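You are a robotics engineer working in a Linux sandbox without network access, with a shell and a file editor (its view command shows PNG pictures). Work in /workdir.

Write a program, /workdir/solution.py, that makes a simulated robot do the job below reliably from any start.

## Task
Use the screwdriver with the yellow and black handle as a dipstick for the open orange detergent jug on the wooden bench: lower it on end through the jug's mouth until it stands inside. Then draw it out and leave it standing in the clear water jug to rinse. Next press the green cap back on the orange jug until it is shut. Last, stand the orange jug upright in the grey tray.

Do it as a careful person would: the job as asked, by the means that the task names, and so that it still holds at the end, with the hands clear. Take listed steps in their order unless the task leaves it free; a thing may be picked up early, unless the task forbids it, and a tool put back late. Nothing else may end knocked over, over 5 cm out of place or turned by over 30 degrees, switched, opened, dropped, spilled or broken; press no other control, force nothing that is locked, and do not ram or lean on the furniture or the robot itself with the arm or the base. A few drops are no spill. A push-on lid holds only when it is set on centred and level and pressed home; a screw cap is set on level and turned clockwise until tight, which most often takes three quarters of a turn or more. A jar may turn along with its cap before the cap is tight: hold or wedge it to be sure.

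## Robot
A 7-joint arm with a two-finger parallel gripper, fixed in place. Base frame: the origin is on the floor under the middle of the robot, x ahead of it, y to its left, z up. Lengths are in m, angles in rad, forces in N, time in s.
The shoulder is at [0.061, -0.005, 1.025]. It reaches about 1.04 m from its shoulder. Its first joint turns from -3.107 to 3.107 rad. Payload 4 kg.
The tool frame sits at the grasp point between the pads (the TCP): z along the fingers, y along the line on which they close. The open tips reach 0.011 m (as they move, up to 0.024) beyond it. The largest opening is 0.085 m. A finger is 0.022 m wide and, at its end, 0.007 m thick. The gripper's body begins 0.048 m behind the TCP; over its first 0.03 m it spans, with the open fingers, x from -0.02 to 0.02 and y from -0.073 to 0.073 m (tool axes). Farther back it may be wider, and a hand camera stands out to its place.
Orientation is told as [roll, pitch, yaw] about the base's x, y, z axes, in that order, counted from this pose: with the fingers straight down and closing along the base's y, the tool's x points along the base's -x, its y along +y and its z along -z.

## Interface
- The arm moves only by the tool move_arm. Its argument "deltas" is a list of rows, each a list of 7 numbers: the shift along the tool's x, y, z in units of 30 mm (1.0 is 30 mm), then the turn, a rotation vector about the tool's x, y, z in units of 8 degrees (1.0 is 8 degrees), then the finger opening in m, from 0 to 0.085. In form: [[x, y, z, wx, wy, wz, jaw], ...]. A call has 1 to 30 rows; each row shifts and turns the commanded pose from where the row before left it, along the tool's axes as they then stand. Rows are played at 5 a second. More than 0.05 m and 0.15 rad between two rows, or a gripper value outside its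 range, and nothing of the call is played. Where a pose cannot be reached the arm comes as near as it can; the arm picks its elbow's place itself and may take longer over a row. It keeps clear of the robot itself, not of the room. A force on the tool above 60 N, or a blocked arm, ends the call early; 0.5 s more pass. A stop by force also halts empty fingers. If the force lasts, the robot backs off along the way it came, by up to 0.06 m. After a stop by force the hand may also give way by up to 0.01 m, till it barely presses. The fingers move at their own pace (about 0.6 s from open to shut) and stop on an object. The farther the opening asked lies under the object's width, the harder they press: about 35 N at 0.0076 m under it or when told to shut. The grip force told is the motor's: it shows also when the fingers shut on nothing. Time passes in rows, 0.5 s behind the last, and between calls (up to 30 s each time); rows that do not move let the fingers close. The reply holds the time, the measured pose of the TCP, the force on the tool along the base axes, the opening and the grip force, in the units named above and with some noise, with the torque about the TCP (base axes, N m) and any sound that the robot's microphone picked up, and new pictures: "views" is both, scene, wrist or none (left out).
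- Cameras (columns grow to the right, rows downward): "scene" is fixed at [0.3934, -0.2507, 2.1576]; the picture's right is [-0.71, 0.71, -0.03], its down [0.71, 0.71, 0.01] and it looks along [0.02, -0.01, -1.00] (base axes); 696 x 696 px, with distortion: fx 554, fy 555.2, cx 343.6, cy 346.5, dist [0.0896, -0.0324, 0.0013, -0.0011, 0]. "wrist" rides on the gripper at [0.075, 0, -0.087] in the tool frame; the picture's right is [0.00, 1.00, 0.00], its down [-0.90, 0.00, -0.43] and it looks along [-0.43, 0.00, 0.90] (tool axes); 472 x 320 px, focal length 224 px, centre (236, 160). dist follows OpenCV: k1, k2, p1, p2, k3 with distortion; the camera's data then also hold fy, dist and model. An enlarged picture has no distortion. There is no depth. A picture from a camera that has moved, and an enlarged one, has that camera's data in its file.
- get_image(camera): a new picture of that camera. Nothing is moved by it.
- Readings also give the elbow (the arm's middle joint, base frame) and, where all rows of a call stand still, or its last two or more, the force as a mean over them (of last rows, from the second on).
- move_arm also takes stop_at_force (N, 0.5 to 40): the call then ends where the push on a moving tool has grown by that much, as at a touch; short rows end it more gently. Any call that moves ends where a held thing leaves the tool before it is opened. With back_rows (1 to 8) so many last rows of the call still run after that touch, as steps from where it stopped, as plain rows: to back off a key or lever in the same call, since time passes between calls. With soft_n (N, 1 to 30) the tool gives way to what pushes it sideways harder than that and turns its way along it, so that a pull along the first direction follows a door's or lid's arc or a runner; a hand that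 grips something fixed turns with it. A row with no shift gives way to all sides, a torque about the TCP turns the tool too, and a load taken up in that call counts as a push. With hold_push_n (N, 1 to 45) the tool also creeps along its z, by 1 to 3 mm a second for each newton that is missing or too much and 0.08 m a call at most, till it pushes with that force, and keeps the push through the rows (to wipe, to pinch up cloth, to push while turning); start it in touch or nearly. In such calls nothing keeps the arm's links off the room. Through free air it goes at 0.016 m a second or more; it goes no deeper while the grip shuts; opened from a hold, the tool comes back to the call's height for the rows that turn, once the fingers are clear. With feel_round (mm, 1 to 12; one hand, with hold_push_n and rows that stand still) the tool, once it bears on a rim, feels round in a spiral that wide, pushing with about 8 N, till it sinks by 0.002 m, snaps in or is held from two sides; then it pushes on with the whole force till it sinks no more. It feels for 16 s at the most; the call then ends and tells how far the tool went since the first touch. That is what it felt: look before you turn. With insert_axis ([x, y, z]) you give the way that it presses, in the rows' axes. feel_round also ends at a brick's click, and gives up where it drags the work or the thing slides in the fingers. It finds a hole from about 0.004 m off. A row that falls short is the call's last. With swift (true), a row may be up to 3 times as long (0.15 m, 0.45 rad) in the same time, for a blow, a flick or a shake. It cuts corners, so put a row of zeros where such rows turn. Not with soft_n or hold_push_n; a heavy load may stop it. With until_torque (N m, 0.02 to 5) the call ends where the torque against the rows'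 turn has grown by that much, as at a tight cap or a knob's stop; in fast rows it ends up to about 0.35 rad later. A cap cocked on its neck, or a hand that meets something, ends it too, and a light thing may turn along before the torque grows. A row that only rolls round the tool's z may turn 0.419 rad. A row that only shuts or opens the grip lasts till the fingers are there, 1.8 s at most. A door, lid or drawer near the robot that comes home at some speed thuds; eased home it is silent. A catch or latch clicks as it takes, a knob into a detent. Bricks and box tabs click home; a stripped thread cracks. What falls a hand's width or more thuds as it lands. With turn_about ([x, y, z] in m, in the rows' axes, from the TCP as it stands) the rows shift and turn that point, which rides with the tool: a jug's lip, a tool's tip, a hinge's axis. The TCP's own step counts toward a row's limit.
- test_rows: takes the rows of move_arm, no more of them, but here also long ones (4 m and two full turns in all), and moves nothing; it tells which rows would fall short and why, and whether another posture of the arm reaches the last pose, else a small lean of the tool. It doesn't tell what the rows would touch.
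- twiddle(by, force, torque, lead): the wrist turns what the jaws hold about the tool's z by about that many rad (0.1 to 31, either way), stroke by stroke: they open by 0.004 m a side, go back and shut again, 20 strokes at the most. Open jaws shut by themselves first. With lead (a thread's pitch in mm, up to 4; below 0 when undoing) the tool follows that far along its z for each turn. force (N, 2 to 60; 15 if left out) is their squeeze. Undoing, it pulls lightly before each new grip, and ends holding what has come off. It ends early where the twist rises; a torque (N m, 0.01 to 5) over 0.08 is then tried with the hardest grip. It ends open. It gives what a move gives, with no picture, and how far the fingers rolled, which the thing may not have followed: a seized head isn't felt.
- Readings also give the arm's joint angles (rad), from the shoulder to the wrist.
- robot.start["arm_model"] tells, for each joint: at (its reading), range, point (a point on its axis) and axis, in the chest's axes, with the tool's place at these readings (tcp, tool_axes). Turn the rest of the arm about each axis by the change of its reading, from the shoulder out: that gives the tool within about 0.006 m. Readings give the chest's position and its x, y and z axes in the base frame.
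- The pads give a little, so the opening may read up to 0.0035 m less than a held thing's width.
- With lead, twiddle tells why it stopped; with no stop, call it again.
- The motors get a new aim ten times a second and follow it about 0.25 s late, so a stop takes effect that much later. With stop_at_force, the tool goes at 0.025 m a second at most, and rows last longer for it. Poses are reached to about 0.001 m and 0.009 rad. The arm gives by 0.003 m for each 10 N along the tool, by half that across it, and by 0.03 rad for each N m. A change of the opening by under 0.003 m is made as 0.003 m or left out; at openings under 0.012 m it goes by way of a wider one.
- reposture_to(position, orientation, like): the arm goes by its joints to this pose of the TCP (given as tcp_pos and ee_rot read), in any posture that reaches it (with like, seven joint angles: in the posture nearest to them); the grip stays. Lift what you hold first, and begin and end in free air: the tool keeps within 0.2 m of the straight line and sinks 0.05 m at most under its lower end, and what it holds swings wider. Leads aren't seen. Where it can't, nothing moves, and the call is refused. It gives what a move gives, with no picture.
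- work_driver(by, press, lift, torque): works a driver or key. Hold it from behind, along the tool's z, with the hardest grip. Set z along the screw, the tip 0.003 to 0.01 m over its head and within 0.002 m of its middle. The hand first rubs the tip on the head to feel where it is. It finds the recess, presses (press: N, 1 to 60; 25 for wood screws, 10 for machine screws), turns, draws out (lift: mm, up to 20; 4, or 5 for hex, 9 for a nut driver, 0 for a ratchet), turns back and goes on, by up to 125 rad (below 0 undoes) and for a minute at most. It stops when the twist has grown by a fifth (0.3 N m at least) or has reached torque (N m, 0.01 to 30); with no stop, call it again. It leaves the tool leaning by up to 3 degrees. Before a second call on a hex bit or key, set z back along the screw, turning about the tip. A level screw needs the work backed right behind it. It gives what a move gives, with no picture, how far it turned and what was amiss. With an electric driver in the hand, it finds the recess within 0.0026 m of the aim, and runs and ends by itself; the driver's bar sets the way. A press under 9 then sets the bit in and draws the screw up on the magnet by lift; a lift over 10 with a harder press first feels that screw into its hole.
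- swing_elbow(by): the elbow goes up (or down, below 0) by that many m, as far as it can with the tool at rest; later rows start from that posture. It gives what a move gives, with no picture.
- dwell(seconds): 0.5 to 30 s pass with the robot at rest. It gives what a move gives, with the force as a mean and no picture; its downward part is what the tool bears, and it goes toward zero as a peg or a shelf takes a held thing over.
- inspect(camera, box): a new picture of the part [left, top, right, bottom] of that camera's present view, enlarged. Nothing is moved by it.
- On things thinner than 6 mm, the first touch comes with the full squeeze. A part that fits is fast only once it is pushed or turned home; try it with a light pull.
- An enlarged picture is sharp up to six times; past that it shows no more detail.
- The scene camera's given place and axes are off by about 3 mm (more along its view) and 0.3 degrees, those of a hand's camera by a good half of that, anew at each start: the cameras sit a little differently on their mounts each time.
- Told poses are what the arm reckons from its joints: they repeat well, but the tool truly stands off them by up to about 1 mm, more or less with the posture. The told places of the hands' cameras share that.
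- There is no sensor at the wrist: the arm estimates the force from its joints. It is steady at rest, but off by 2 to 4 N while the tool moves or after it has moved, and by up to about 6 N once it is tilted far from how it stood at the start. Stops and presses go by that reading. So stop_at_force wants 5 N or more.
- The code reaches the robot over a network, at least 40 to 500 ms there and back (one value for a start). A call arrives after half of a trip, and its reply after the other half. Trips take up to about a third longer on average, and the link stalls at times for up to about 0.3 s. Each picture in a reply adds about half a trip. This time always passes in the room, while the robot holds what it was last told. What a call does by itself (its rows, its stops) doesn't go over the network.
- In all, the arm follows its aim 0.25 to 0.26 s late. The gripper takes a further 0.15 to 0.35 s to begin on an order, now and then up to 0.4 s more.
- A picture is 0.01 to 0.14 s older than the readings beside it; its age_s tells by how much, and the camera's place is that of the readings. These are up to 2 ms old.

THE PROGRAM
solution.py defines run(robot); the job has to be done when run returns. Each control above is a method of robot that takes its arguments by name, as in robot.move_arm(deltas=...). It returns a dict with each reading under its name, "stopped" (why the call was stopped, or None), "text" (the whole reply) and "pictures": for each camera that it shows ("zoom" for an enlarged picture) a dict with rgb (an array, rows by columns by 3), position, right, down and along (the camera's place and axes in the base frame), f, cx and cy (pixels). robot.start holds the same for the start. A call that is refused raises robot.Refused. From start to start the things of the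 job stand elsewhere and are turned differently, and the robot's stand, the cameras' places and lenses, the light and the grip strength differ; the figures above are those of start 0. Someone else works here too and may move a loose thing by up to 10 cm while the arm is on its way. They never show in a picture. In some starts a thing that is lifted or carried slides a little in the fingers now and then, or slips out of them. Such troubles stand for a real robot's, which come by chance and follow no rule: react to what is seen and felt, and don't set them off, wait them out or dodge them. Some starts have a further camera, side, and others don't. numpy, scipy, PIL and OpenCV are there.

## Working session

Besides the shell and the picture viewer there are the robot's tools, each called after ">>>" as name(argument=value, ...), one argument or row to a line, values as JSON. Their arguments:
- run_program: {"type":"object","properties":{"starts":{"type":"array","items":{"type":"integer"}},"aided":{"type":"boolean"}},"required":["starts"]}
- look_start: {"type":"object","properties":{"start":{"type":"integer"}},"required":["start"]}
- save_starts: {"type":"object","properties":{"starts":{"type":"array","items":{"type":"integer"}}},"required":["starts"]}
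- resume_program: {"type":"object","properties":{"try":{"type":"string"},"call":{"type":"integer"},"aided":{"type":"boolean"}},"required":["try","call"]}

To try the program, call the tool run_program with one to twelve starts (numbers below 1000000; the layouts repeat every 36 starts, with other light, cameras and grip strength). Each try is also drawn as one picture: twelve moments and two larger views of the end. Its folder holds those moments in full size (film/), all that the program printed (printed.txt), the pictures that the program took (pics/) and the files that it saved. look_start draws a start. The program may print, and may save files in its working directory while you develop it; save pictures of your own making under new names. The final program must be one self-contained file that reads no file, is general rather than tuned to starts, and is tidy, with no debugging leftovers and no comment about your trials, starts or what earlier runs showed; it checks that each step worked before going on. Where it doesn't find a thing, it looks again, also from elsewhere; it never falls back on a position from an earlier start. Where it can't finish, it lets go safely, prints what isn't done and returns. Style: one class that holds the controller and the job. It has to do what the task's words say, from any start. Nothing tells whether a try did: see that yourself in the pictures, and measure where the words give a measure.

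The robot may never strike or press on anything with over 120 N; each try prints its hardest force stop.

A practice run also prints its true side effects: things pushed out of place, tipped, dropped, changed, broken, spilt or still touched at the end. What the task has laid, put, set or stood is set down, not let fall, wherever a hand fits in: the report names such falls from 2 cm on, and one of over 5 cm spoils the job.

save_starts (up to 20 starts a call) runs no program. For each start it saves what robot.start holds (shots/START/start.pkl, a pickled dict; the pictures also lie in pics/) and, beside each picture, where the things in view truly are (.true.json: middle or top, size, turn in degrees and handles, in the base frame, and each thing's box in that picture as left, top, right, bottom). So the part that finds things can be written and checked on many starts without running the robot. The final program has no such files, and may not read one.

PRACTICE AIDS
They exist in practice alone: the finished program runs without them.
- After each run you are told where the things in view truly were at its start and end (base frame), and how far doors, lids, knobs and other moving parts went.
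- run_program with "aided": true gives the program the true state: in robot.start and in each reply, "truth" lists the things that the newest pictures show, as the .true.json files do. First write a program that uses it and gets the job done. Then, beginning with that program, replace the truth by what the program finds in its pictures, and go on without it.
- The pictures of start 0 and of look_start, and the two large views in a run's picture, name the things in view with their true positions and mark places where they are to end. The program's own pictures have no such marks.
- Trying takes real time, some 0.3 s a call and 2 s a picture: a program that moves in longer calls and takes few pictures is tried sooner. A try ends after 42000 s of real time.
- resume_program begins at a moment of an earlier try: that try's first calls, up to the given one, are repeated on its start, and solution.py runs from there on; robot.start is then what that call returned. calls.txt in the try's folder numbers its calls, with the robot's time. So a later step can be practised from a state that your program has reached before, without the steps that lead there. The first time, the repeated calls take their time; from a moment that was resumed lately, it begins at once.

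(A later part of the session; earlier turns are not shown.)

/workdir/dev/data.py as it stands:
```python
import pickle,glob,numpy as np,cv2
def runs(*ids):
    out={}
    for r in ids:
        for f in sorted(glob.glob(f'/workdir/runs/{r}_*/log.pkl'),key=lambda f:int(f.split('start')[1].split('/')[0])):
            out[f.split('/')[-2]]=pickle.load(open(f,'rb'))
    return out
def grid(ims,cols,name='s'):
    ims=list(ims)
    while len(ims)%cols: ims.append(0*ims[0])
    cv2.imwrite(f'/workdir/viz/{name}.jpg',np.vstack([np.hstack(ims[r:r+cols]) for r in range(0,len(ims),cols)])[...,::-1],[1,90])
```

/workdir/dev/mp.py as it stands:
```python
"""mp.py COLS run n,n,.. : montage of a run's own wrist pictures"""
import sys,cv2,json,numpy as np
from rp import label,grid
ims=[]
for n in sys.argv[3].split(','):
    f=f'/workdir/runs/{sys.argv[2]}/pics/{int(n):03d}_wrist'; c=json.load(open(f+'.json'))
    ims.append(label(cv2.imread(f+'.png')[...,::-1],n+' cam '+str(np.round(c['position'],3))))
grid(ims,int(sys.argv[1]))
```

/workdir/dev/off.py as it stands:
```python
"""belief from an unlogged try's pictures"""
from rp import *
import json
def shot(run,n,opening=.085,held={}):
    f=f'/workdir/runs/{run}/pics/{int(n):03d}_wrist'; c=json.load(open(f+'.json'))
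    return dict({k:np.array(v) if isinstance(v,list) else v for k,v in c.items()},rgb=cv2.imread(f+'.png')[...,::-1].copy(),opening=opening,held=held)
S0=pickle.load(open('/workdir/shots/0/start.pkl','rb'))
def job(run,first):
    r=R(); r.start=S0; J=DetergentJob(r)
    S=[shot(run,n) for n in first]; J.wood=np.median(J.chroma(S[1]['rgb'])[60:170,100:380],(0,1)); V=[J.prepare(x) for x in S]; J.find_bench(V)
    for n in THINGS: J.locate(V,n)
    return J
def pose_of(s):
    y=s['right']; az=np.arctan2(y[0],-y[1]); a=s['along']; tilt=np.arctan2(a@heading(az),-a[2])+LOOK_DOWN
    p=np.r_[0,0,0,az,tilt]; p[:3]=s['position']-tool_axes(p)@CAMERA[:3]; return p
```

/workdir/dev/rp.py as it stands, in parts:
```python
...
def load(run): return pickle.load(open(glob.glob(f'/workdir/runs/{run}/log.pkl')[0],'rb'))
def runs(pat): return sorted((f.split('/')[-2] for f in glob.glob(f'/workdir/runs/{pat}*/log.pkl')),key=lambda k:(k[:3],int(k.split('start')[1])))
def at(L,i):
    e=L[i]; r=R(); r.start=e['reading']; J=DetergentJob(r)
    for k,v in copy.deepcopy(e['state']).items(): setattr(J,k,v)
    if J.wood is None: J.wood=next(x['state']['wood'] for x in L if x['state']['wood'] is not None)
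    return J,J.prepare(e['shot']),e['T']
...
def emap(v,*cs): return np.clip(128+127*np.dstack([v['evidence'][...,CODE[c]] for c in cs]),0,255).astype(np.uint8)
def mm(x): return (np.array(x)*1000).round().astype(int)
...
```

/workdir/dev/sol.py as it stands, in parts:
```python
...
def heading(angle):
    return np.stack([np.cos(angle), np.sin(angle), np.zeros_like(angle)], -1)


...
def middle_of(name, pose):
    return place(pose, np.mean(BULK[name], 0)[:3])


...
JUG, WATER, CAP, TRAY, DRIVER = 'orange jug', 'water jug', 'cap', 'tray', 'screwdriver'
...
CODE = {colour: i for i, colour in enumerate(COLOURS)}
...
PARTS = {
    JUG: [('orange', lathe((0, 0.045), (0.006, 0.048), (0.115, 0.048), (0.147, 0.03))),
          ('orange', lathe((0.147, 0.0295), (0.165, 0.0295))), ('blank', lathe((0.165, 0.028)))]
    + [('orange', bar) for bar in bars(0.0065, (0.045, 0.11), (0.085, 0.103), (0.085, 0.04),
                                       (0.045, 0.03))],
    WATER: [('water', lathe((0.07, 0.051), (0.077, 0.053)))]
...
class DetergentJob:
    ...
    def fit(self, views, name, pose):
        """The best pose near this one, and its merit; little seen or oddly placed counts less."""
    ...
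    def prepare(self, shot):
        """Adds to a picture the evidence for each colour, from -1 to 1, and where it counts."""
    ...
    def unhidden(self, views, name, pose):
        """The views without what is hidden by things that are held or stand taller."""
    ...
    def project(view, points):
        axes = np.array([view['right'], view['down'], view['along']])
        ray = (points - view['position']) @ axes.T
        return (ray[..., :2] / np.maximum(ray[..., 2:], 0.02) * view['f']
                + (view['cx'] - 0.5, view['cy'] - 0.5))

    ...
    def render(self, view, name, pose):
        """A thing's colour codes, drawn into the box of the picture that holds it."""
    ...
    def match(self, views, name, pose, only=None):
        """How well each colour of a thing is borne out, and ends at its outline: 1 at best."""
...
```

>>> run_program(
  starts=[147,148,149,150,151,152,153,154,155,156,157,158],
)

```text
start 147: the program ran to its end; ended at 301 s after 116 calls; force stops 0; side effects: none; picture: runs/056_start147/film.png
truly, at the start (base frame, m): flat screwdriver middle [0.228, -0.478, 0.895], turned -149.0 degrees; detergent jug middle [0.37, -0.57, 0.962], turned -36.0 degrees; water jug middle [0.118, -0.706, 0.955], turned -62.0 degrees; odds and ends tray middle [0.654, -0.175, 0.895], turned 49.0 degrees; detergent jug cap middle [0.527, -0.25, 0.899], turned 135.0 degrees
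truly, at the end (base frame, m): flat screwdriver middle [0.1, -0.707, 0.987], turned 63.0 degrees; detergent jug middle [0.664, -0.176, 0.966], turned 29.0 degrees; water jug middle [0.118, -0.706, 0.955], turned -62.0 degrees; odds and ends tray middle [0.654, -0.175, 0.895], turned 49.0 degrees
truly, parts that move: sandpaper drawer slides from 0 (shut) to 320 (open) mm: 0 at the start, 0 to 0 on the way, 0 at the end; driver drawer slides from 0 (shut) to 320 (open) mm: 0 at the start, 0 to 0 on the way, 0 at the end; end caps drawer slides from 0 (shut) to 105 (open) mm: 0 at the start, 0 to 0 on the way, 0 at the end; spacers drawer slides from 0 (shut) to 105 (open) mm: -0 at the start, -0 to -0 on the way, -0 at the end; brass screws drawer slides from 0 (shut) to 105 (open) mm: 0 at the start, 0 to 0 on the way, 0 at the end

start 148: the program ran to its end; ended at 427 s after 166 calls; force stops 0; side effects: none; picture: runs/056_start148/film.png
truly, at the start (base frame, m): flat screwdriver middle [0.191, -0.573, 0.895], turned -135.0 degrees; detergent jug middle [0.299, -0.435, 0.962], turned 130.0 degrees; water jug middle [0.049, -0.758, 0.955], turned 160.0 degrees; odds and ends tray middle [0.638, -0.297, 0.895], turned 140.0 degrees
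truly, at the end (base frame, m): flat screwdriver middle [0.059, -0.784, 0.988], turned 64.0 degrees; detergent jug middle [0.629, -0.29, 0.966], turned 141.0 degrees; water jug middle [0.049, -0.758, 0.955], turned 160.0 degrees; odds and ends tray middle [0.638, -0.297, 0.895], turned 140.0 degrees
truly, parts that move: machine bolts drawer slides from 0 (shut) to 105 (open) mm: 0 at the start, 0 to 0 on the way, 0 at the end; wire nuts drawer slides from 0 (shut) to 105 (open) mm: 0 at the start, 0 to 0 on the way, 0 at the end; long screws drawer slides from 0 (shut) to 105 (open) mm: 0 at the start, 0 to 0 on the way, 0 at the end; wall plugs drawer slides from 0 (shut) to 105 (open) mm: -0 at the start, -0 to -0 on the way, -0 at the end; hose washers drawer slides from 0 (shut) to 105 (open) mm: 0 at the start, 0 to 0 on the way, 0 at the end; flat washers drawer slides from 0 (shut) to 105 (open) mm: 0 at the start, 0 to 0 on the way, 0 at the end; shelf pins drawer slides from 0 (shut) to 105 (open) mm: 0 at the start, 0 to 0 on the way, 0 at the end; brass screws drawer slides from 0 (shut) to 105 (open) mm: 0 at the start, 0 to 0 on the way, 0 at the end
Trouble: the screwdriver slipped from the fingers
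Trouble: the cap and the orange jug slipped from the fingers

start 149: the program ran to its end; ended at 331 s after 128 calls; force stops 0; side effects: none; picture: runs/056_start149/film.png
truly, at the start (base frame, m): flat screwdriver middle [0.267, -0.567, 0.895], turned -135.0 degrees; detergent jug middle [0.424, -0.443, 0.962], turned -55.0 degrees; water jug middle [0.136, -0.726, 0.955], turned -32.0 degrees; odds and ends tray middle [0.774, -0.158, 0.895], turned -32.0 degrees; detergent jug cap middle [0.522, -0.327, 0.899], turned 135.0 degrees
truly, at the end (base frame, m): flat screwdriver middle [0.111, -0.734, 0.988], turned 60.0 degrees; detergent jug middle [0.779, -0.163, 0.966], turned -39.0 degrees; water jug middle [0.136, -0.726, 0.955], turned -32.0 degrees; odds and ends tray middle [0.774, -0.158, 0.895], turned -32.0 degrees
truly, parts that move: sandpaper drawer slides from 0 (shut) to 320 (open) mm: 0 at the start, 0 to 0 on the way, 0 at the end; end caps drawer slides from 0 (shut) to 105 (open) mm: 0 at the start, 0 to 0 on the way, 0 at the end; brass screws drawer slides from 0 (shut) to 105 (open) mm: 0 at the start, 0 to 0 on the way, 0 at the end; driver drawer slides from 0 (shut) to 320 (open) mm: 0 at the start, 0 to 0 on the way, 0 at the end; hose washers drawer slides from 0 (shut) to 105 (open) mm: 0 at the start, 0 to 0 on the way, 0 at the end; wall plugs drawer slides from 0 (shut) to 105 (open) mm: -0 at the start, -0 to -0 on the way, -0 at the end; eye screws drawer slides from 0 (shut) to 105 (open) mm: 0 at the start, 0 to 0 on the way, 0 at the end; shelf pins drawer slides from 0 (shut) to 105 (open) mm: 0 at the start, 0 to 0 on the way, 0 at the end

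start 150: the program ran to its end; ended at 282 s after 125 calls; force stops 0; side effects: none; picture: runs/056_start150/film.png
truly, at the start (base frame, m): flat screwdriver middle [0.279, -0.563, 0.895], turned 141.0 degrees; detergent jug middle [0.362, -0.414, 0.962], turned 39.0 degrees; water jug middle [0.157, -0.684, 0.955], turned 21.0 degrees; odds and ends tray middle [0.627, -0.279, 0.895], turned -4.0 degrees
truly, at the end (base frame, m): flat screwdriver middle [0.13, -0.711, 0.987], turned 71.0 degrees; detergent jug middle [0.631, -0.265, 0.966], turned 33.0 degrees; water jug middle [0.157, -0.684, 0.955], turned 21.0 degrees; odds and ends tray middle [0.627, -0.279, 0.895], turned -4.0 degrees
truly, parts that move: sandpaper drawer slides from 0 (shut) to 320 (open) mm: 0 at the start, 0 to 0 on the way, 0 at the end; end caps drawer slides from 0 (shut) to 105 (open) mm: 0 at the start, 0 to 0 on the way, 0 at the end; brass screws drawer slides from 0 (shut) to 105 (open) mm: 0 at the start, 0 to 0 on the way, 0 at the end; hose washers drawer slides from 0 (shut) to 105 (open) mm: 0 at the start, 0 to 0 on the way, 0 at the end; spacers drawer slides from 0 (shut) to 105 (open) mm: -0 at the start, -0 to -0 on the way, -0 at the end; eye screws drawer slides from 0 (shut) to 105 (open) mm: 0 at the start, 0 to 0 on the way, 0 at the end; driver drawer slides from 0 (shut) to 320 (open) mm: 0 at the start, 0 to 0 on the way, 0 at the end; large plugs drawer slides from 0 (shut) to 105 (open) mm: 0 at the start, 0 to 0 on the way, 0 at the end

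start 151: the program ran to its end; ended at 339 s after 150 calls; force stops 0; side effects: none; picture: runs/056_start151/film.png
truly, at the start (base frame, m): flat screwdriver middle [0.24, -0.595, 0.895], turned -135.0 degrees; detergent jug middle [0.424, -0.484, 0.962], turned 110.0 degrees; water jug middle [0.132, -0.751, 0.955], turned 143.0 degrees; odds and ends tray middle [0.708, -0.357, 0.895], turned -53.0 degrees
truly, at the end (base frame, m): flat screwdriver middle [0.141, -0.784, 0.988], turned 71.0 degrees; detergent jug middle [0.704, -0.35, 0.966], turned 130.0 degrees; water jug middle [0.132, -0.751, 0.955], turned 143.0 degrees; odds and ends tray middle [0.708, -0.357, 0.895], turned -53.0 degrees
truly, parts that move: sandpaper drawer slides from 0 (shut) to 320 (open) mm: 0 at the start, 0 to 0 on the way, 0 at the end; end caps drawer slides from 0 (shut) to 105 (open) mm: 0 at the start, 0 to 0 on the way, 0 at the end; wall plugs drawer slides from 0 (shut) to 105 (open) mm: -0 at the start, -0 to -0 on the way, -0 at the end; hose washers drawer slides from 0 (shut) to 105 (open) mm: 0 at the start, 0 to 0 on the way, 0 at the end; brass screws drawer slides from 0 (shut) to 105 (open) mm: 0 at the start, 0 to 0 on the way, 0 at the end; eye screws drawer slides from 0 (shut) to 105 (open) mm: 0 at the start, 0 to 0 on the way, 0 at the end; spacers drawer slides from 0 (shut) to 105 (open) mm: -0 at the start, -0 to -0 on the way, -0 at the end; driver drawer slides from 0 (shut) to 320 (open) mm: 0 at the start, 0 to 0 on the way, 0 at the end
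Trouble: the jug has slid in the fingers

start 152: the program ran to its end; ended at 292 s after 132 calls; force stops 0; side effects: none; picture: runs/056_start152/film.png
truly, at the start (base frame, m): flat screwdriver middle [0.281, -0.496, 0.895], turned 169.0 degrees; detergent jug middle [0.442, -0.363, 0.962], turned 124.0 degrees; water jug middle [0.138, -0.656, 0.955], turned -125.0 degrees; odds and ends tray middle [0.781, -0.209, 0.895], turned -12.0 degrees; detergent jug cap middle [0.475, -0.235, 0.899], turned 135.0 degrees
truly, at the end (base frame, m): flat screwdriver middle [0.143, -0.658, 0.988], turned 67.0 degrees; detergent jug middle [0.775, -0.2, 0.966], turned 149.0 degrees; water jug middle [0.138, -0.656, 0.955], turned -125.0 degrees; odds and ends tray middle [0.781, -0.209, 0.895], turned -12.0 degrees
truly, parts that move: sandpaper drawer slides from 0 (shut) to 320 (open) mm: 0 at the start, 0 to 0 on the way, 0 at the end; driver drawer slides from 0 (shut) to 320 (open) mm: 0 at the start, 0 to 0 on the way, 0 at the end; wall plugs drawer slides from 0 (shut) to 105 (open) mm: -0 at the start, -0 to -0 on the way, -0 at the end; hose washers drawer slides from 0 (shut) to 105 (open) mm: 0 at the start, 0 to 0 on the way, 0 at the end; flat washers drawer slides from 0 (shut) to 105 (open) mm: 0 at the start, 0 to 0 on the way, 0 at the end; shelf pins drawer slides from 0 (shut) to 105 (open) mm: 0 at the start, 0 to 0 on the way, 0 at the end; brass screws drawer slides from 0 (shut) to 105 (open) mm: 0 at the start, 0 to 0 on the way, 0 at the end; end caps drawer slides from 0 (shut) to 105 (open) mm: 0 at the start, 0 to 0 on the way, 0 at the end

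start 153: the program ran to its end; ended at 271 s after 119 calls; force stops 0; side effects: none; picture: runs/056_start153/film.png
truly, at the start (base frame, m): flat screwdriver middle [0.257, -0.42, 0.895], turned -19.0 degrees; detergent jug middle [0.394, -0.273, 0.962], turned 97.0 degrees; water jug middle [0.071, -0.59, 0.955], turned 107.0 degrees; odds and ends tray middle [0.762, -0.172, 0.895], turned -146.0 degrees; detergent jug cap middle [0.54, -0.168, 0.899], turned 135.0 degrees
truly, at the end (base frame, m): flat screwdriver middle [0.069, -0.629, 0.987], turned 62.0 degrees; detergent jug middle [0.755, -0.157, 0.966], turned 73.0 degrees; water jug middle [0.071, -0.59, 0.955], turned 108.0 degrees; odds and ends tray middle [0.762, -0.172, 0.895], turned -146.0 degrees
truly, parts that move: sandpaper drawer slides from 0 (shut) to 320 (open) mm: 0 at the start, 0 to 0 on the way, 0 at the end; wall plugs drawer slides from 0 (shut) to 105 (open) mm: -0 at the start, -0 to -0 on the way, -0 at the end; hose washers drawer slides from 0 (shut) to 105 (open) mm: 0 at the start, 0 to 0 on the way, 0 at the end; flat washers drawer slides from 0 (shut) to 105 (open) mm: 0 at the start, 0 to 0 on the way, 0 at the end; shelf pins drawer slides from 0 (shut) to 105 (open) mm: 0 at the start, 0 to 0 on the way, 0 at the end; brass screws drawer slides from 0 (shut) to 105 (open) mm: 0 at the start, 0 to 0 on the way, 0 at the end; eye screws drawer slides from 0 (shut) to 105 (open) mm: 0 at the start, 0 to 0 on the way, 0 at the end; end caps drawer slides from 0 (shut) to 105 (open) mm: 0 at the start, 0 to 0 on the way, 0 at the end

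start 154: the program ran to its end; ended at 642 s after 266 calls; force stops 0; side effects: none; picture: runs/056_start154/film.png
truly, at the start (base frame, m): flat screwdriver middle [0.185, -0.578, 0.895], turned -135.0 degrees; detergent jug middle [0.375, -0.466, 0.962], turned -28.0 degrees; water jug middle [0.064, -0.74, 0.955], turned 135.0 degrees; odds and ends tray middle [0.712, -0.292, 0.895], turned 76.0 degrees; detergent jug cap middle [0.44, -0.338, 0.899], turned 135.0 degrees
truly, at the end (base frame, m): flat screwdriver middle [0.133, -0.629, 0.895], turned -177.0 degrees; detergent jug middle [0.375, -0.466, 0.962], turned -28.0 degrees; water jug middle [0.064, -0.74, 0.955], turned 135.0 degrees; odds and ends tray middle [0.712, -0.292, 0.895], turned 76.0 degrees; felt pad middle [0.854, -0.328, 1.211], turned -132.0 degrees; wire nut middle [0.799, -0.384, 1.219], turned -140.0 degrees; dowel middle [0.853, -0.33, 1.144], turned -127.0 degrees; cable clip middle [0.797, -0.385, 1.144], turned -126.0 degrees; long screw middle [0.853, -0.329, 1.284], turned -143.0 degrees; machine bolt middle [0.799, -0.384, 1.286], turned -134.0 degrees; cup hook middle [0.909, -0.274, 1.211], turned -132.0 degrees; tap seal middle [0.741, -0.441, 1.211], turned -139.0 degrees; wing nut middle [0.907, -0.276, 1.145], turned -133.0 degrees; felt pads drawer middle [0.872, -0.348, 1.224], slid to -0.0 (shut 0.0, open 0.105); wire nuts drawer middle [0.817, -0.403, 1.224], slid to 0.0 (shut 0.0, open 0.105); bumper middle [0.743, -0.439, 1.141], turned -127.0 degrees
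truly, parts that move: machine bolts drawer slides from 0 (shut) to 105 (open) mm: 0 at the start, 0 to 0 on the way, 0 at the end; wall plugs drawer slides from 0 (shut) to 105 (open) mm: -0 at the start, -0 to -0 on the way, -0 at the end; hose washers drawer slides from 0 (shut) to 105 (open) mm: 0 at the start, 0 to 0 on the way, 0 at the end; brass screws drawer slides from 0 (shut) to 105 (open) mm: 0 at the start, 0 to 0 on the way, 0 at the end; end caps drawer slides from 0 (shut) to 105 (open) mm: 0 at the start, 0 to 0 on the way, 0 at the end; shelf pins drawer slides from 0 (shut) to 105 (open) mm: 0 at the start, 0 to 0 on the way, 0 at the end; eye screws drawer slides from 0 (shut) to 105 (open) mm: 0 at the start, 0 to 0 on the way, 0 at the end; felt pads drawer slides from 0 (shut) to 105 (open) mm: -0 at the start, -0 to -0 on the way, -0 at the end
Trouble: not seen: screwdriver
Trouble: the screwdriver is not seen where it was
Trouble: the screwdriver is not seen where it was
Trouble: the screwdriver is not seen where it was
Trouble: the screwdriver is not seen where it was
Trouble: not seen: screwdriver
Trouble: the screwdriver is not seen where it was
Trouble: the screwdriver is not seen where it was
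Trouble: the screwdriver is not seen where it was
Trouble: the screwdriver is not seen where it was
Trouble: not seen: screwdriver
Trouble: the screwdriver is not seen where it was
Trouble: the screwdriver is not seen where it was
Trouble: not seen: screwdriver
Trouble: the screwdriver is not seen where it was
Trouble: not seen: screwdriver
Not done: standing the screwdriver in the orange jug
Not done: standing the screwdriver in the water jug
Not done: pressing the cap shut
Not done: standing the orange jug in the tray

start 155: the program ran to its end; ended at 268 s after 124 calls; force stops 0; side effects: none; picture: runs/056_start155/film.png
truly, at the start (base frame, m): flat screwdriver middle [0.182, -0.511, 0.895], turned -135.0 degrees; detergent jug middle [0.363, -0.488, 0.962], turned 28.0 degrees; water jug middle [0.035, -0.662, 0.955], turned 38.0 degrees; odds and ends tray middle [0.631, -0.286, 0.895], turned 53.0 degrees; detergent jug cap middle [0.437, -0.27, 0.899], turned 135.0 degrees; hose washers drawer middle [0.616, -0.533, 1.224], slid to 0.0 (shut 0.0, open 0.105); wall plugs drawer middle [0.616, -0.533, 1.294], slid to -0.0 (shut 0.0, open 0.105); brass screws drawer middle [0.616, -0.533, 1.154], slid to 0.0 (shut 0.0, open 0.105); shelf pins drawer middle [0.672, -0.478, 1.224], slid to 0.0 (shut 0.0, open 0.105); flat washers drawer middle [0.672, -0.478, 1.294], slid to 0.0 (shut 0.0, open 0.105); eye screws drawer middle [0.672, -0.478, 1.154], slid to 0.0 (shut 0.0, open 0.105); spacer middle [0.653, -0.459, 1.075], turned -127.0 degrees; bumper middle [0.708, -0.403, 1.141], turned -127.0 degrees; end caps drawer middle [0.616, -0.533, 1.084], slid to 0.0 (shut 0.0, open 0.105); tap seals drawer middle [0.727, -0.423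, 1.224], slid to 0.0 (shut 0.0, open 0.105); hex nuts drawer middle [0.727, -0.423, 1.294], slid to -0.0 (shut 0.0, open 0.105)
truly, at the end (base frame, m): flat screwdriver middle [0.008, -0.694, 0.988], turned 59.0 degrees; detergent jug middle [0.634, -0.277, 0.966], turned 58.0 degrees; water jug middle [0.035, -0.662, 0.955], turned 38.0 degrees; odds and ends tray middle [0.631, -0.286, 0.895], turned 53.0 degrees
truly, parts that move: hose washers drawer slides from 0 (shut) to 105 (open) mm: 0 at the start, 0 to 0 on the way, 0 at the end; wall plugs drawer slides from 0 (shut) to 105 (open) mm: -0 at the start, -0 to -0 on the way, -0 at the end; brass screws drawer slides from 0 (shut) to 105 (open) mm: 0 at the start, 0 to 0 on the way, 0 at the end; shelf pins drawer slides from 0 (shut) to 105 (open) mm: 0 at the start, 0 to 0 on the way, 0 at the end; flat washers drawer slides from 0 (shut) to 105 (open) mm: 0 at the start, 0 to 0 on the way, 0 at the end; eye screws drawer slides from 0 (shut) to 105 (open) mm: 0 at the start, 0 to 0 on the way, 0 at the end; end caps drawer slides from 0 (shut) to 105 (open) mm: 0 at the start, 0 to 0 on the way, 0 at the end; tap seals drawer slides from 0 (shut) to 105 (open) mm: 0 at the start, 0 to 0 on the way, 0 at the end

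start 156: the program ran to its end; ended at 303 s after 128 calls; force stops 0; side effects: none; picture: runs/056_start156/film.png
truly, at the start (base frame, m): flat screwdriver middle [0.325, -0.51, 0.895], turned -135.0 degrees; detergent jug middle [0.463, -0.351, 0.962], turned -114.0 degrees; water jug middle [0.396, -0.597, 0.955], turned 134.0 degrees; odds and ends tray middle [0.674, -0.141, 0.895], turned 65.0 degrees; tea lights box middle [0.722, 0.195, 1.36], turned -46.0 degrees
truly, at the end (base frame, m): flat screwdriver middle [0.409, -0.633, 0.987], turned 97.0 degrees; detergent jug middle [0.669, -0.146, 0.966], turned -117.0 degrees; water jug middle [0.396, -0.598, 0.955], turned 134.0 degrees; odds and ends tray middle [0.674, -0.141, 0.895], turned 65.0 degrees
truly, parts that move: sandpaper drawer slides from 0 (shut) to 320 (open) mm: 0 at the start, 0 to 0 on the way, 0 at the end; end caps drawer slides from 0 (shut) to 105 (open) mm: 0 at the start, 0 to 0 on the way, 0 at the end; brass screws drawer slides from 0 (shut) to 105 (open) mm: 0 at the start, 0 to 0 on the way, 0 at the end; hose washers drawer slides from 0 (shut) to 105 (open) mm: 0 at the start, 0 to 0 on the way, 0 at the end; driver drawer slides from 0 (shut) to 320 (open) mm: 0 at the start, 0 to 0 on the way, 0 at the end; spacers drawer slides from 0 (shut) to 105 (open) mm: -0 at the start, -0 to -0 on the way, -0 at the end; wall plugs drawer slides from 0 (shut) to 105 (open) mm: -0 at the start, -0 to -0 on the way, -0 at the end; flat washers drawer slides from 0 (shut) to 105 (open) mm: 0 at the start, 0 to 0 on the way, 0 at the end

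start 157: the program ran to its end; ended at 323 s after 146 calls; force stops 0; side effects: none; picture: runs/056_start157/film.png
truly, at the start (base frame, m): flat screwdriver middle [0.276, -0.513, 0.895], turned 92.0 degrees; detergent jug middle [0.452, -0.386, 0.962], turned 139.0 degrees; water jug middle [0.074, -0.691, 0.955], turned -93.0 degrees; odds and ends tray middle [0.706, -0.211, 0.895], turned -134.0 degrees; detergent jug cap middle [0.479, -0.238, 0.899], turned 135.0 degrees
truly, at the end (base frame, m): flat screwdriver middle [0.066, -0.689, 0.988], turned 63.0 degrees; detergent jug middle [0.693, -0.201, 0.966], turned -171.0 degrees; water jug middle [0.074, -0.691, 0.955], turned -93.0 degrees; odds and ends tray middle [0.706, -0.211, 0.895], turned -134.0 degrees
truly, parts that move: machine bolts drawer slides from 0 (shut) to 105 (open) mm: 0 at the start, 0 to 0 on the way, 0 at the end; wire nuts drawer slides from 0 (shut) to 105 (open) mm: 0 at the start, 0 to 0 on the way, 0 at the end; hex nuts drawer slides from 0 (shut) to 105 (open) mm: 0 at the start, 0 to 0 on the way, 0 at the end; tap seals drawer slides from 0 (shut) to 105 (open) mm: 0 at the start, 0 to 0 on the way, 0 at the end; long screws drawer slides from 0 (shut) to 105 (open) mm: 0 at the start, 0 to 0 on the way, 0 at the end; felt pads drawer slides from 0 (shut) to 105 (open) mm: -0 at the start, -0 to -0 on the way, -0 at the end; cable clips drawer slides from 0 (shut) to 105 (open) mm: -0 at the start, -0 to -0 on the way, -0 at the end; wall plugs drawer slides from 0 (shut) to 105 (open) mm: -0 at the start, -0 to -0 on the way, -0 at the end
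Trouble: the cap and the orange jug slipped from the fingers

start 158: the program ran to its end; ended at 377 s after 170 calls; force stops 0; side effects: none; picture: runs/056_start158/film.png
truly, at the start (base frame, m): flat screwdriver middle [0.272, -0.37, 0.895], turned 53.0 degrees; detergent jug middle [0.454, -0.264, 0.962], turned 133.0 degrees; water jug middle [0.291, -0.576, 0.955], turned -58.0 degrees; odds and ends tray middle [0.628, -0.078, 0.895], turned -46.0 degrees
truly, at the end (base frame, m): flat screwdriver middle [0.277, -0.579, 0.988], turned 80.0 degrees; detergent jug middle [0.62, -0.071, 0.966], turned 137.0 degrees; water jug middle [0.291, -0.576, 0.955], turned -58.0 degrees; odds and ends tray middle [0.628, -0.078, 0.895], turned -46.0 degrees
truly, parts that move: machine bolts drawer slides from 0 (shut) to 105 (open) mm: 0 at the start, 0 to 0 on the way, 0 at the end; wire nuts drawer slides from 0 (shut) to 105 (open) mm: 0 at the start, 0 to 0 on the way, 0 at the end; wall plugs drawer slides from 0 (shut) to 105 (open) mm: -0 at the start, -0 to -0 on the way, -0 at the end; hose washers drawer slides from 0 (shut) to 105 (open) mm: 0 at the start, 0 to 0 on the way, 0 at the end; brass screws drawer slides from 0 (shut) to 105 (open) mm: 0 at the start, 0 to 0 on the way, 0 at the end; flat washers drawer slides from 0 (shut) to 105 (open) mm: 0 at the start, 0 to 0 on the way, 0 at the end; shelf pins drawer slides from 0 (shut) to 105 (open) mm: 0 at the start, 0 to 0 on the way, 0 at the end; eye screws drawer slides from 0 (shut) to 105 (open) mm: 0 at the start, 0 to 0 on the way, 0 at the end
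Trouble: the jug has slid in the fingers
Trouble: the cap and the orange jug slipped from the fingers
```

```bash
cd /workdir/dev; P=$(ls ../runs/056_start154/pics | grep wrist.png | cut -c1-3 | tr '\n' ' '); echo $P; timeout 100 python mp.py 4 056_start154 $(echo $P | cut -d' ' -f2-17 | tr ' ' ',')
```

```text
000 004 006 009 013 016 018 021 025 028 032 036 039 041 044 047 054 057 061 065 070 081 085 089 091 093 097 101 108 110 114 117 121 128 130 134 137 139 142 144 148 150 153 157 160 164 166 169 173 176 179 182 185 188 192 195 197 202 204 208 211 213 215 219 221 223 225 228 231 234 237 240 244 246 248 251 255 261 263 266 270 272 274 276 279 281 285 288 291 294 296 300 303 305 307 309
```

View /workdir/viz/s.jpg

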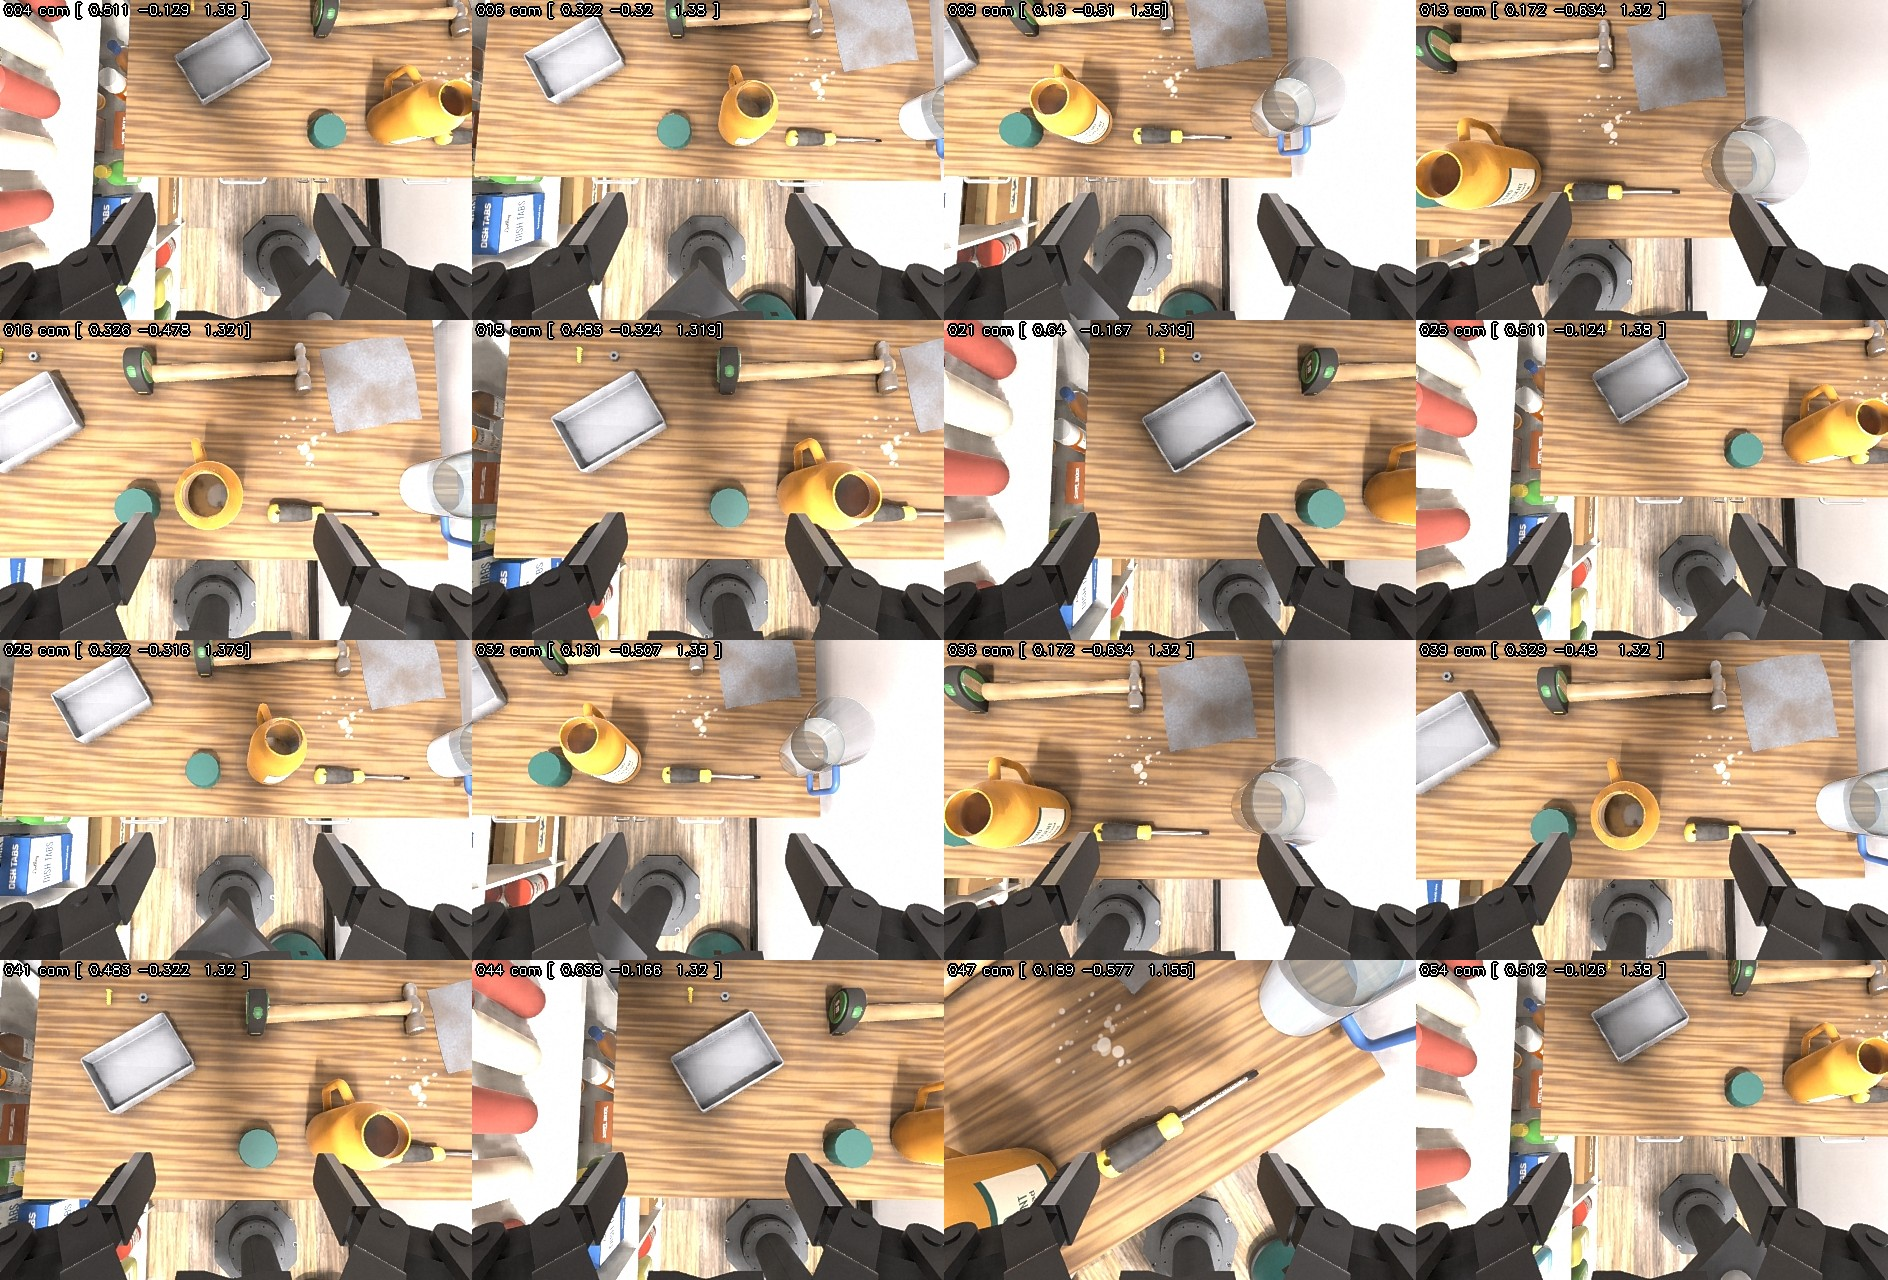

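```bash
cd /workdir/dev; cat > b1.py <<'E'
from off import *
run='056_start154'
J=job(run,(4,6,9)); print(J.wood,J.things)
T=np.r_[np.array([.185,-.578,.8955])+.104*heading(np.radians(45)),np.radians(45),0]
ims=[]
for n in (6,9,13,36,47):
    v=J.prepare(shot(run,n)); m,p=J.fit([v],DRIVER,T)
    print(n,'%.2f'%m,mm(p-T)[:2],{c:round(float(J.match([v],DRIVER,p,c)),2) for c in('yellow','black','steel')})
    c=J.project(v,middle_of(DRIVER,T)).astype(int); w=110 if n==47 else 66; box=np.s_[c[1]-w*2//3:c[1]+w*2//3,c[0]-w:c[0]+w]
    lab,b=J.render(v,DRIVER,p)
    for col in ('yellow','black'): print('   ',col,np.percentile(v['rgb'][b][lab==CODE[col]],(25,50,75),axis=0).astype(int).tolist())
    print('    wood',np.median(v['rgb'][box].reshape(-1,3),0))
    if n in (9,36,47): ims+=[cv2.resize(x[box],(600,400),interpolation=cv2.INTER_NEAREST) for x in (v['rgb'],emap(v,'yellow','black','orange'))]
grid(ims,2)
E
timeout 200 python b1.py
```

```text
[0.212 0.297] {'tray': array([ 0.717, -0.292,  0.88 ,  1.331,  0.   ]), 'water jug': array([ 0.081, -0.753,  0.88 ,  2.405,  0.   ]), 'cap': array([ 0.444, -0.337,  0.88 ,  0.   ,  0.   ])}
6 -0.03 [2 0] {'yellow': 0.31, 'black': -0.49, 'steel': 0.3}
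    yellow [[254, 251, 134], [255, 254, 169], [255, 255, 199]]
    black [[128, 118, 108], [140, 129, 120], [151, 141, 132]]
    wood [251. 206. 154.]
9 0.61 [6 1] {'yellow': 0.78, 'black': 0.23, 'steel': 0.51}
    yellow [[254, 252, 134], [255, 254, 153], [255, 255, 170]]
    black [[107, 98, 90], [117, 108, 100], [129, 120, 111]]
    wood [214. 167. 124.]
13 0.82 [4 2] {'yellow': 0.68, 'black': 0.71, 'steel': 0.61}
    yellow [[215, 190, 101], [255, 250, 127], [255, 254, 159]]
    black [[88, 79, 72], [98, 90, 83], [106, 97, 91]]
    wood [200. 156. 116.]
36 0.78 [4 1] {'yellow': 0.64, 'black': 0.66, 'steel': 0.64}
    yellow [[248, 218, 108], [255, 249, 132], [255, 254, 158]]
    black [[92, 83, 75], [103, 94, 87], [109, 101, 94]]
    wood [207. 161. 120.]
47 0.22 [ 5 -2] {'yellow': 0.34, 'black': -0.16, 'steel': 0.63}
    yellow [[253, 233, 118], [255, 254, 149], [255, 255, 188]]
    black [[110, 101, 93], [129, 119, 113], [142, 133, 126]]
    wood [219. 172. 133.]
```

View /workdir/viz/s.jpg

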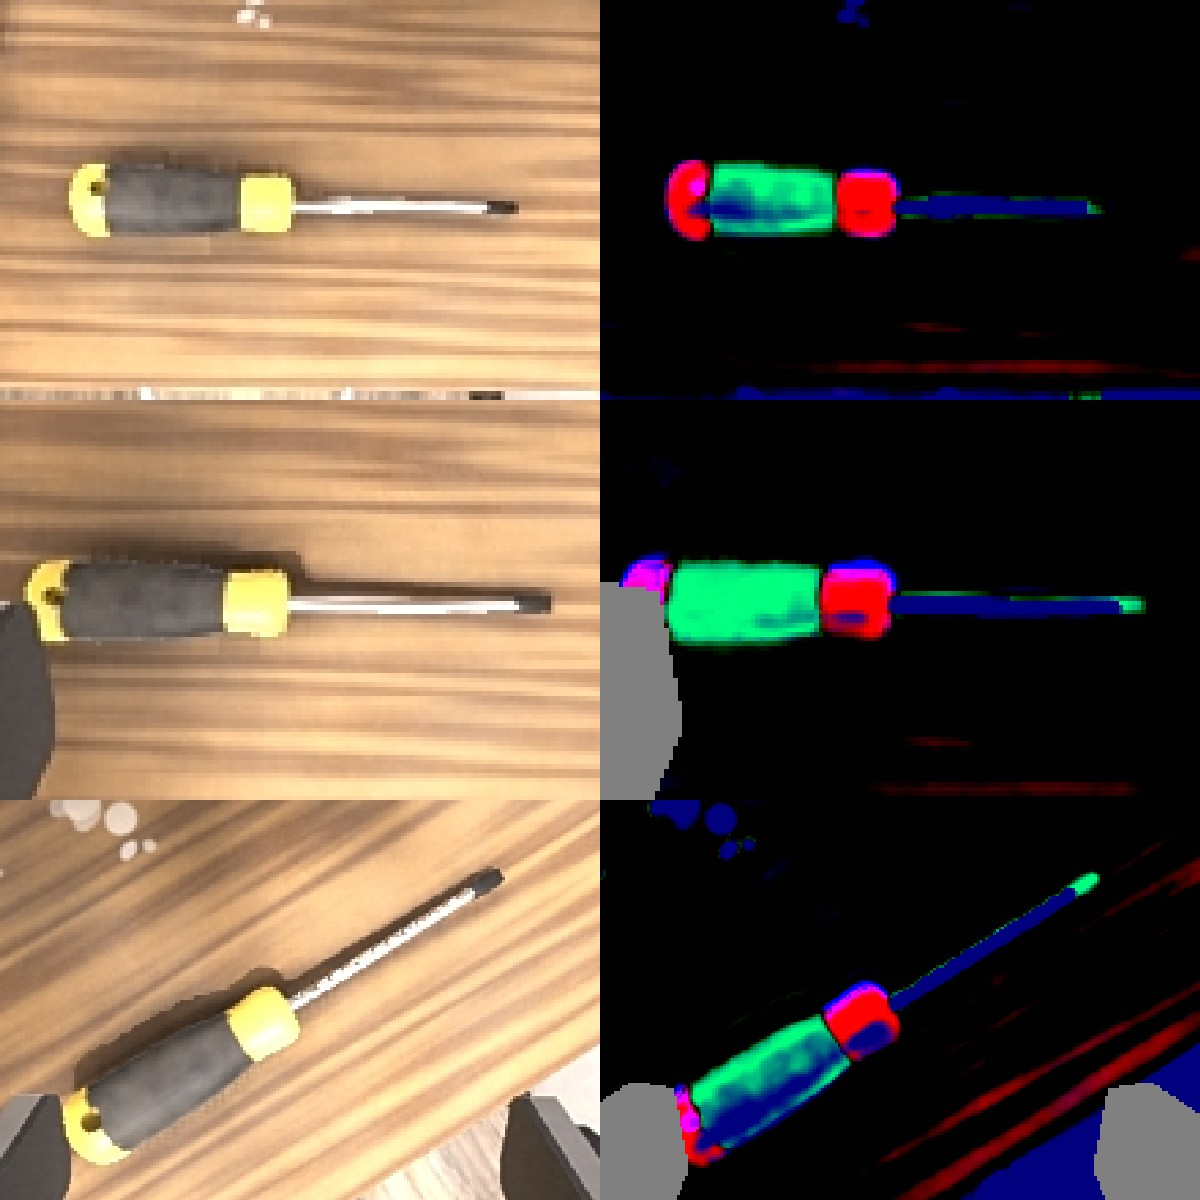

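```bash
cd /workdir/dev; cat > b2.py <<'E'
from off import *
import os,re
rows={}
for d in sorted(glob.glob('/workdir/runs/0*_start*')):
    run=d.split('/')[-1]; st=int(run.split('start')[1])
    if run[:3]<'017': continue
    fs=sorted(glob.glob(d+'/pics/*_wrist.png'))
    if len(fs)<4 or not fs[0].endswith('000_wrist.png'): continue
    ns=[int(os.path.basename(f)[:3]) for f in fs[1:4]]
    s=shot(run,ns[1])
    if abs(s['position'][2]-1.38)>.01 or abs(s['position'][0]-.32)>.01: continue
    w=s['rgb'][60:170,100:380].reshape(-1,3)
    rows[st]=(run,ns,np.median(w,0),(w[:,0]>243).mean())
pickle.dump(rows,open('/tmp/starts.pkl','wb'))
o=sorted(rows.values(),key=lambda r:r[2].mean()); print(len(o))
for r in o[:6]+o[len(o)//2:len(o)//2+1]+o[-12:]: print(r[0],r[2],'%.2f'%r[3])
E
timeout 300 python b2.py; ls ../shots | tr '\n' ' '; cat ../shots/10/pics/000_scene.true.json | head -c 900
```

```text
141
028_start86 [105.  84.  60.] 0.00
056_start150 [103.  87.  64.] 0.00
021_start43 [112.  89.  67.] 0.00
023_start61 [117.  91.  65.] 0.00
035_start122 [116.  96.  66.] 0.00
034_start77 [120.  97.  74.] 0.00
021_start47 [153. 115.  77.] 0.03
037_start209 [169. 132.  90.] 0.02
037_start205 [163. 134.  95.] 0.01
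022_start52 [172. 132.  90.] 0.01
035_start112 [165. 133.  96.] 0.04
052_start146 [172. 132.  96.] 0.07
035_start120 [167. 136.  99.] 0.06
017_start32 [175. 134.  95.] 0.01
027_start80 [177. 136.  91.] 0.06
045_start127 [166. 139. 104.] 0.05
052_start143 [174. 137.  99.] 0.01
024_start71 [177. 143. 108.] 0.02
056_start154 [233. 185. 137.] 0.40
0 1 10 11 12 13 14 15 16 17 18 19 2 20 21 22 23 24 25 26 27 28 29 3 30 31 32 33 34 35 4 40 5 6 7 8 9 {"time_s": 0.0, "things": [{"name": "flat screwdriver", "centre": [0.185, -0.578, 0.895], "size": [0.214, 0.034, 0.031], "yaw": -135.0, "tilt": 0, "foot_top_z": [0.88, 0.911], "handles": [[0.228, -0.536, 0.895]], "box": [368, 195, 417, 298]}, {"name": "detergent jug", "centre": [0.375, -0.466, 0.962], "size": [0.144, 0.096, 0.165], "yaw": -28.0, "tilt": 0, "foot_top_z": [0.88, 1.045], "box": [283, 297, 366, 366]}, {"name": "water jug", "centre": [0.064, -0.74, 0.955], "size": [0.159, 0.113, 0.15], "yaw": 135.0, "tilt": 0, "foot_top_z": [0.88, 1.03], "box": [382, 71, 468, 170]}, {"name": "odds and ends tray", "centre": [0.712, -0.292, 0.895], "size": [0.18, 0.12, 0.03], "yaw": 76.0, "tilt": 0, "foot_top_z": [0.88, 0.91], "box": [137, 446, 225, 567]}]}
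```

```bash
cd /workdir/dev; cat > b3.py <<'E'
"""pixel samples per colour class (by truth), with the start's wood colour"""
from rp import *
out={}; keep=[]
seen=set()
for run in runs(''):
    st=run.split('start')[1]
    if run[:3] not in('017','019','021','022','027') or st in seen: continue
    seen.add(st); L=load(run)
    w=np.median(L[1]['shot']['rgb'][60:170,100:380].reshape(-1,3),0)
    for i,e in enumerate(L):
        if i>45: break
        J,v,T=at(L,i)
        nxt=L[min(i+1,len(L)-1)]['state']
        for n,p in T.items():
            if n==WATER or n==CAP and p[4]>.2: continue
            J.things={k:x for k,x in T.items()}; J.held={}
            u,=J.unhidden([dict(v,held={})],n,p)
            lab,b=J.render(v,n,p)
            for col in set(dict(PARTS[n]))-{'blank','steel'}:
                m=cv2.erode(((lab==CODE[col])&(u['seen'][b]>0)).astype(np.uint8),np.ones((5,5)))>0
                px=v['rgb'][b][m]
                if len(px)>10: out.setdefault(col,[]).append(np.c_[px[np.random.randint(0,len(px),40)],np.tile(np.r_[w,J.wood,n in v['held']],(40,1))])
out={k:np.vstack(x) for k,x in out.items()}; pickle.dump(out,open('/tmp/px.pkl','wb')); print(len(seen))
for k,x in out.items():
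    rel=x[:,:3].mean(1)/x[:,3:6].mean(1); l=np.log(x[:,:3]+4); ab=l[:,:2]-l[:,1:]-x[:,6:8]; ok=x[:,0]<243
    q=(5,25,50,75,95)
    print(k,len(x),'clipped %.2f'%(1-ok.mean()),'\n  light/wood',np.percentile(rel,q),'G/woodG',np.percentile(x[:,1]/x[:,4],q),'\n  a',np.percentile(ab[ok,0],q),'b',np.percentile(ab[ok,1],q))
E
timeout 550 python b3.py
```

```text
Traceback (most recent call last):
  File "/workdir/dev/b3.py", line 9, in <module>
    w=np.median(L[1]['shot']['rgb'][60:170,100:380].reshape(-1,3),0)
                ~^^^
IndexError: list index out of range
```

```bash
cd /workdir/dev; sed -i 's/    seen.add(st); L=load(run)/    L=load(run)\n    if len(L)<10 or L[1]["tag"]!="survey": continue\n    seen.add(st)/' b3.py; timeout 570 python b3.py
```

```text
41
black 32520 clipped 0.00 
  light/wood [0.283 0.402 0.519 0.66  0.874] G/woodG [0.281 0.4   0.517 0.656 0.873] 
  a [-0.201 -0.18  -0.162 -0.137 -0.068] b [-0.278 -0.255 -0.236 -0.21  -0.062]
yellow 33040 clipped 0.32 
  light/wood [0.643 1.215 1.51  1.716 1.948] G/woodG [0.717 1.376 1.727 1.966 2.196] 
  a [-0.162 -0.092 -0.068 -0.047  0.02 ] b [0.131 0.372 0.47  0.543 0.673]
orange 48000 clipped 0.09 
  light/wood [0.448 0.717 0.974 1.275 1.615] G/woodG [0.452 0.726 1.008 1.339 1.712] 
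  a [-0.132  0.102  0.135  0.169  0.224] b [-0.144  0.38   0.494  0.567  0.687]
grey 32800 clipped 0.00 
  light/wood [0.449 0.813 1.144 1.339 1.546] G/woodG [0.443 0.802 1.133 1.325 1.527] 
  a [-0.248 -0.236 -0.227 -0.208 -0.133] b [-0.34  -0.329 -0.319 -0.302 -0.218]
green 30280 clipped 0.00 
  light/wood [0.309 0.503 0.673 0.831 1.   ] G/woodG [0.349 0.575 0.776 0.958 1.117] 
  a [-0.753 -0.661 -0.589 -0.519 -0.426] b [-0.269 -0.248 -0.235 -0.218 -0.172]
```

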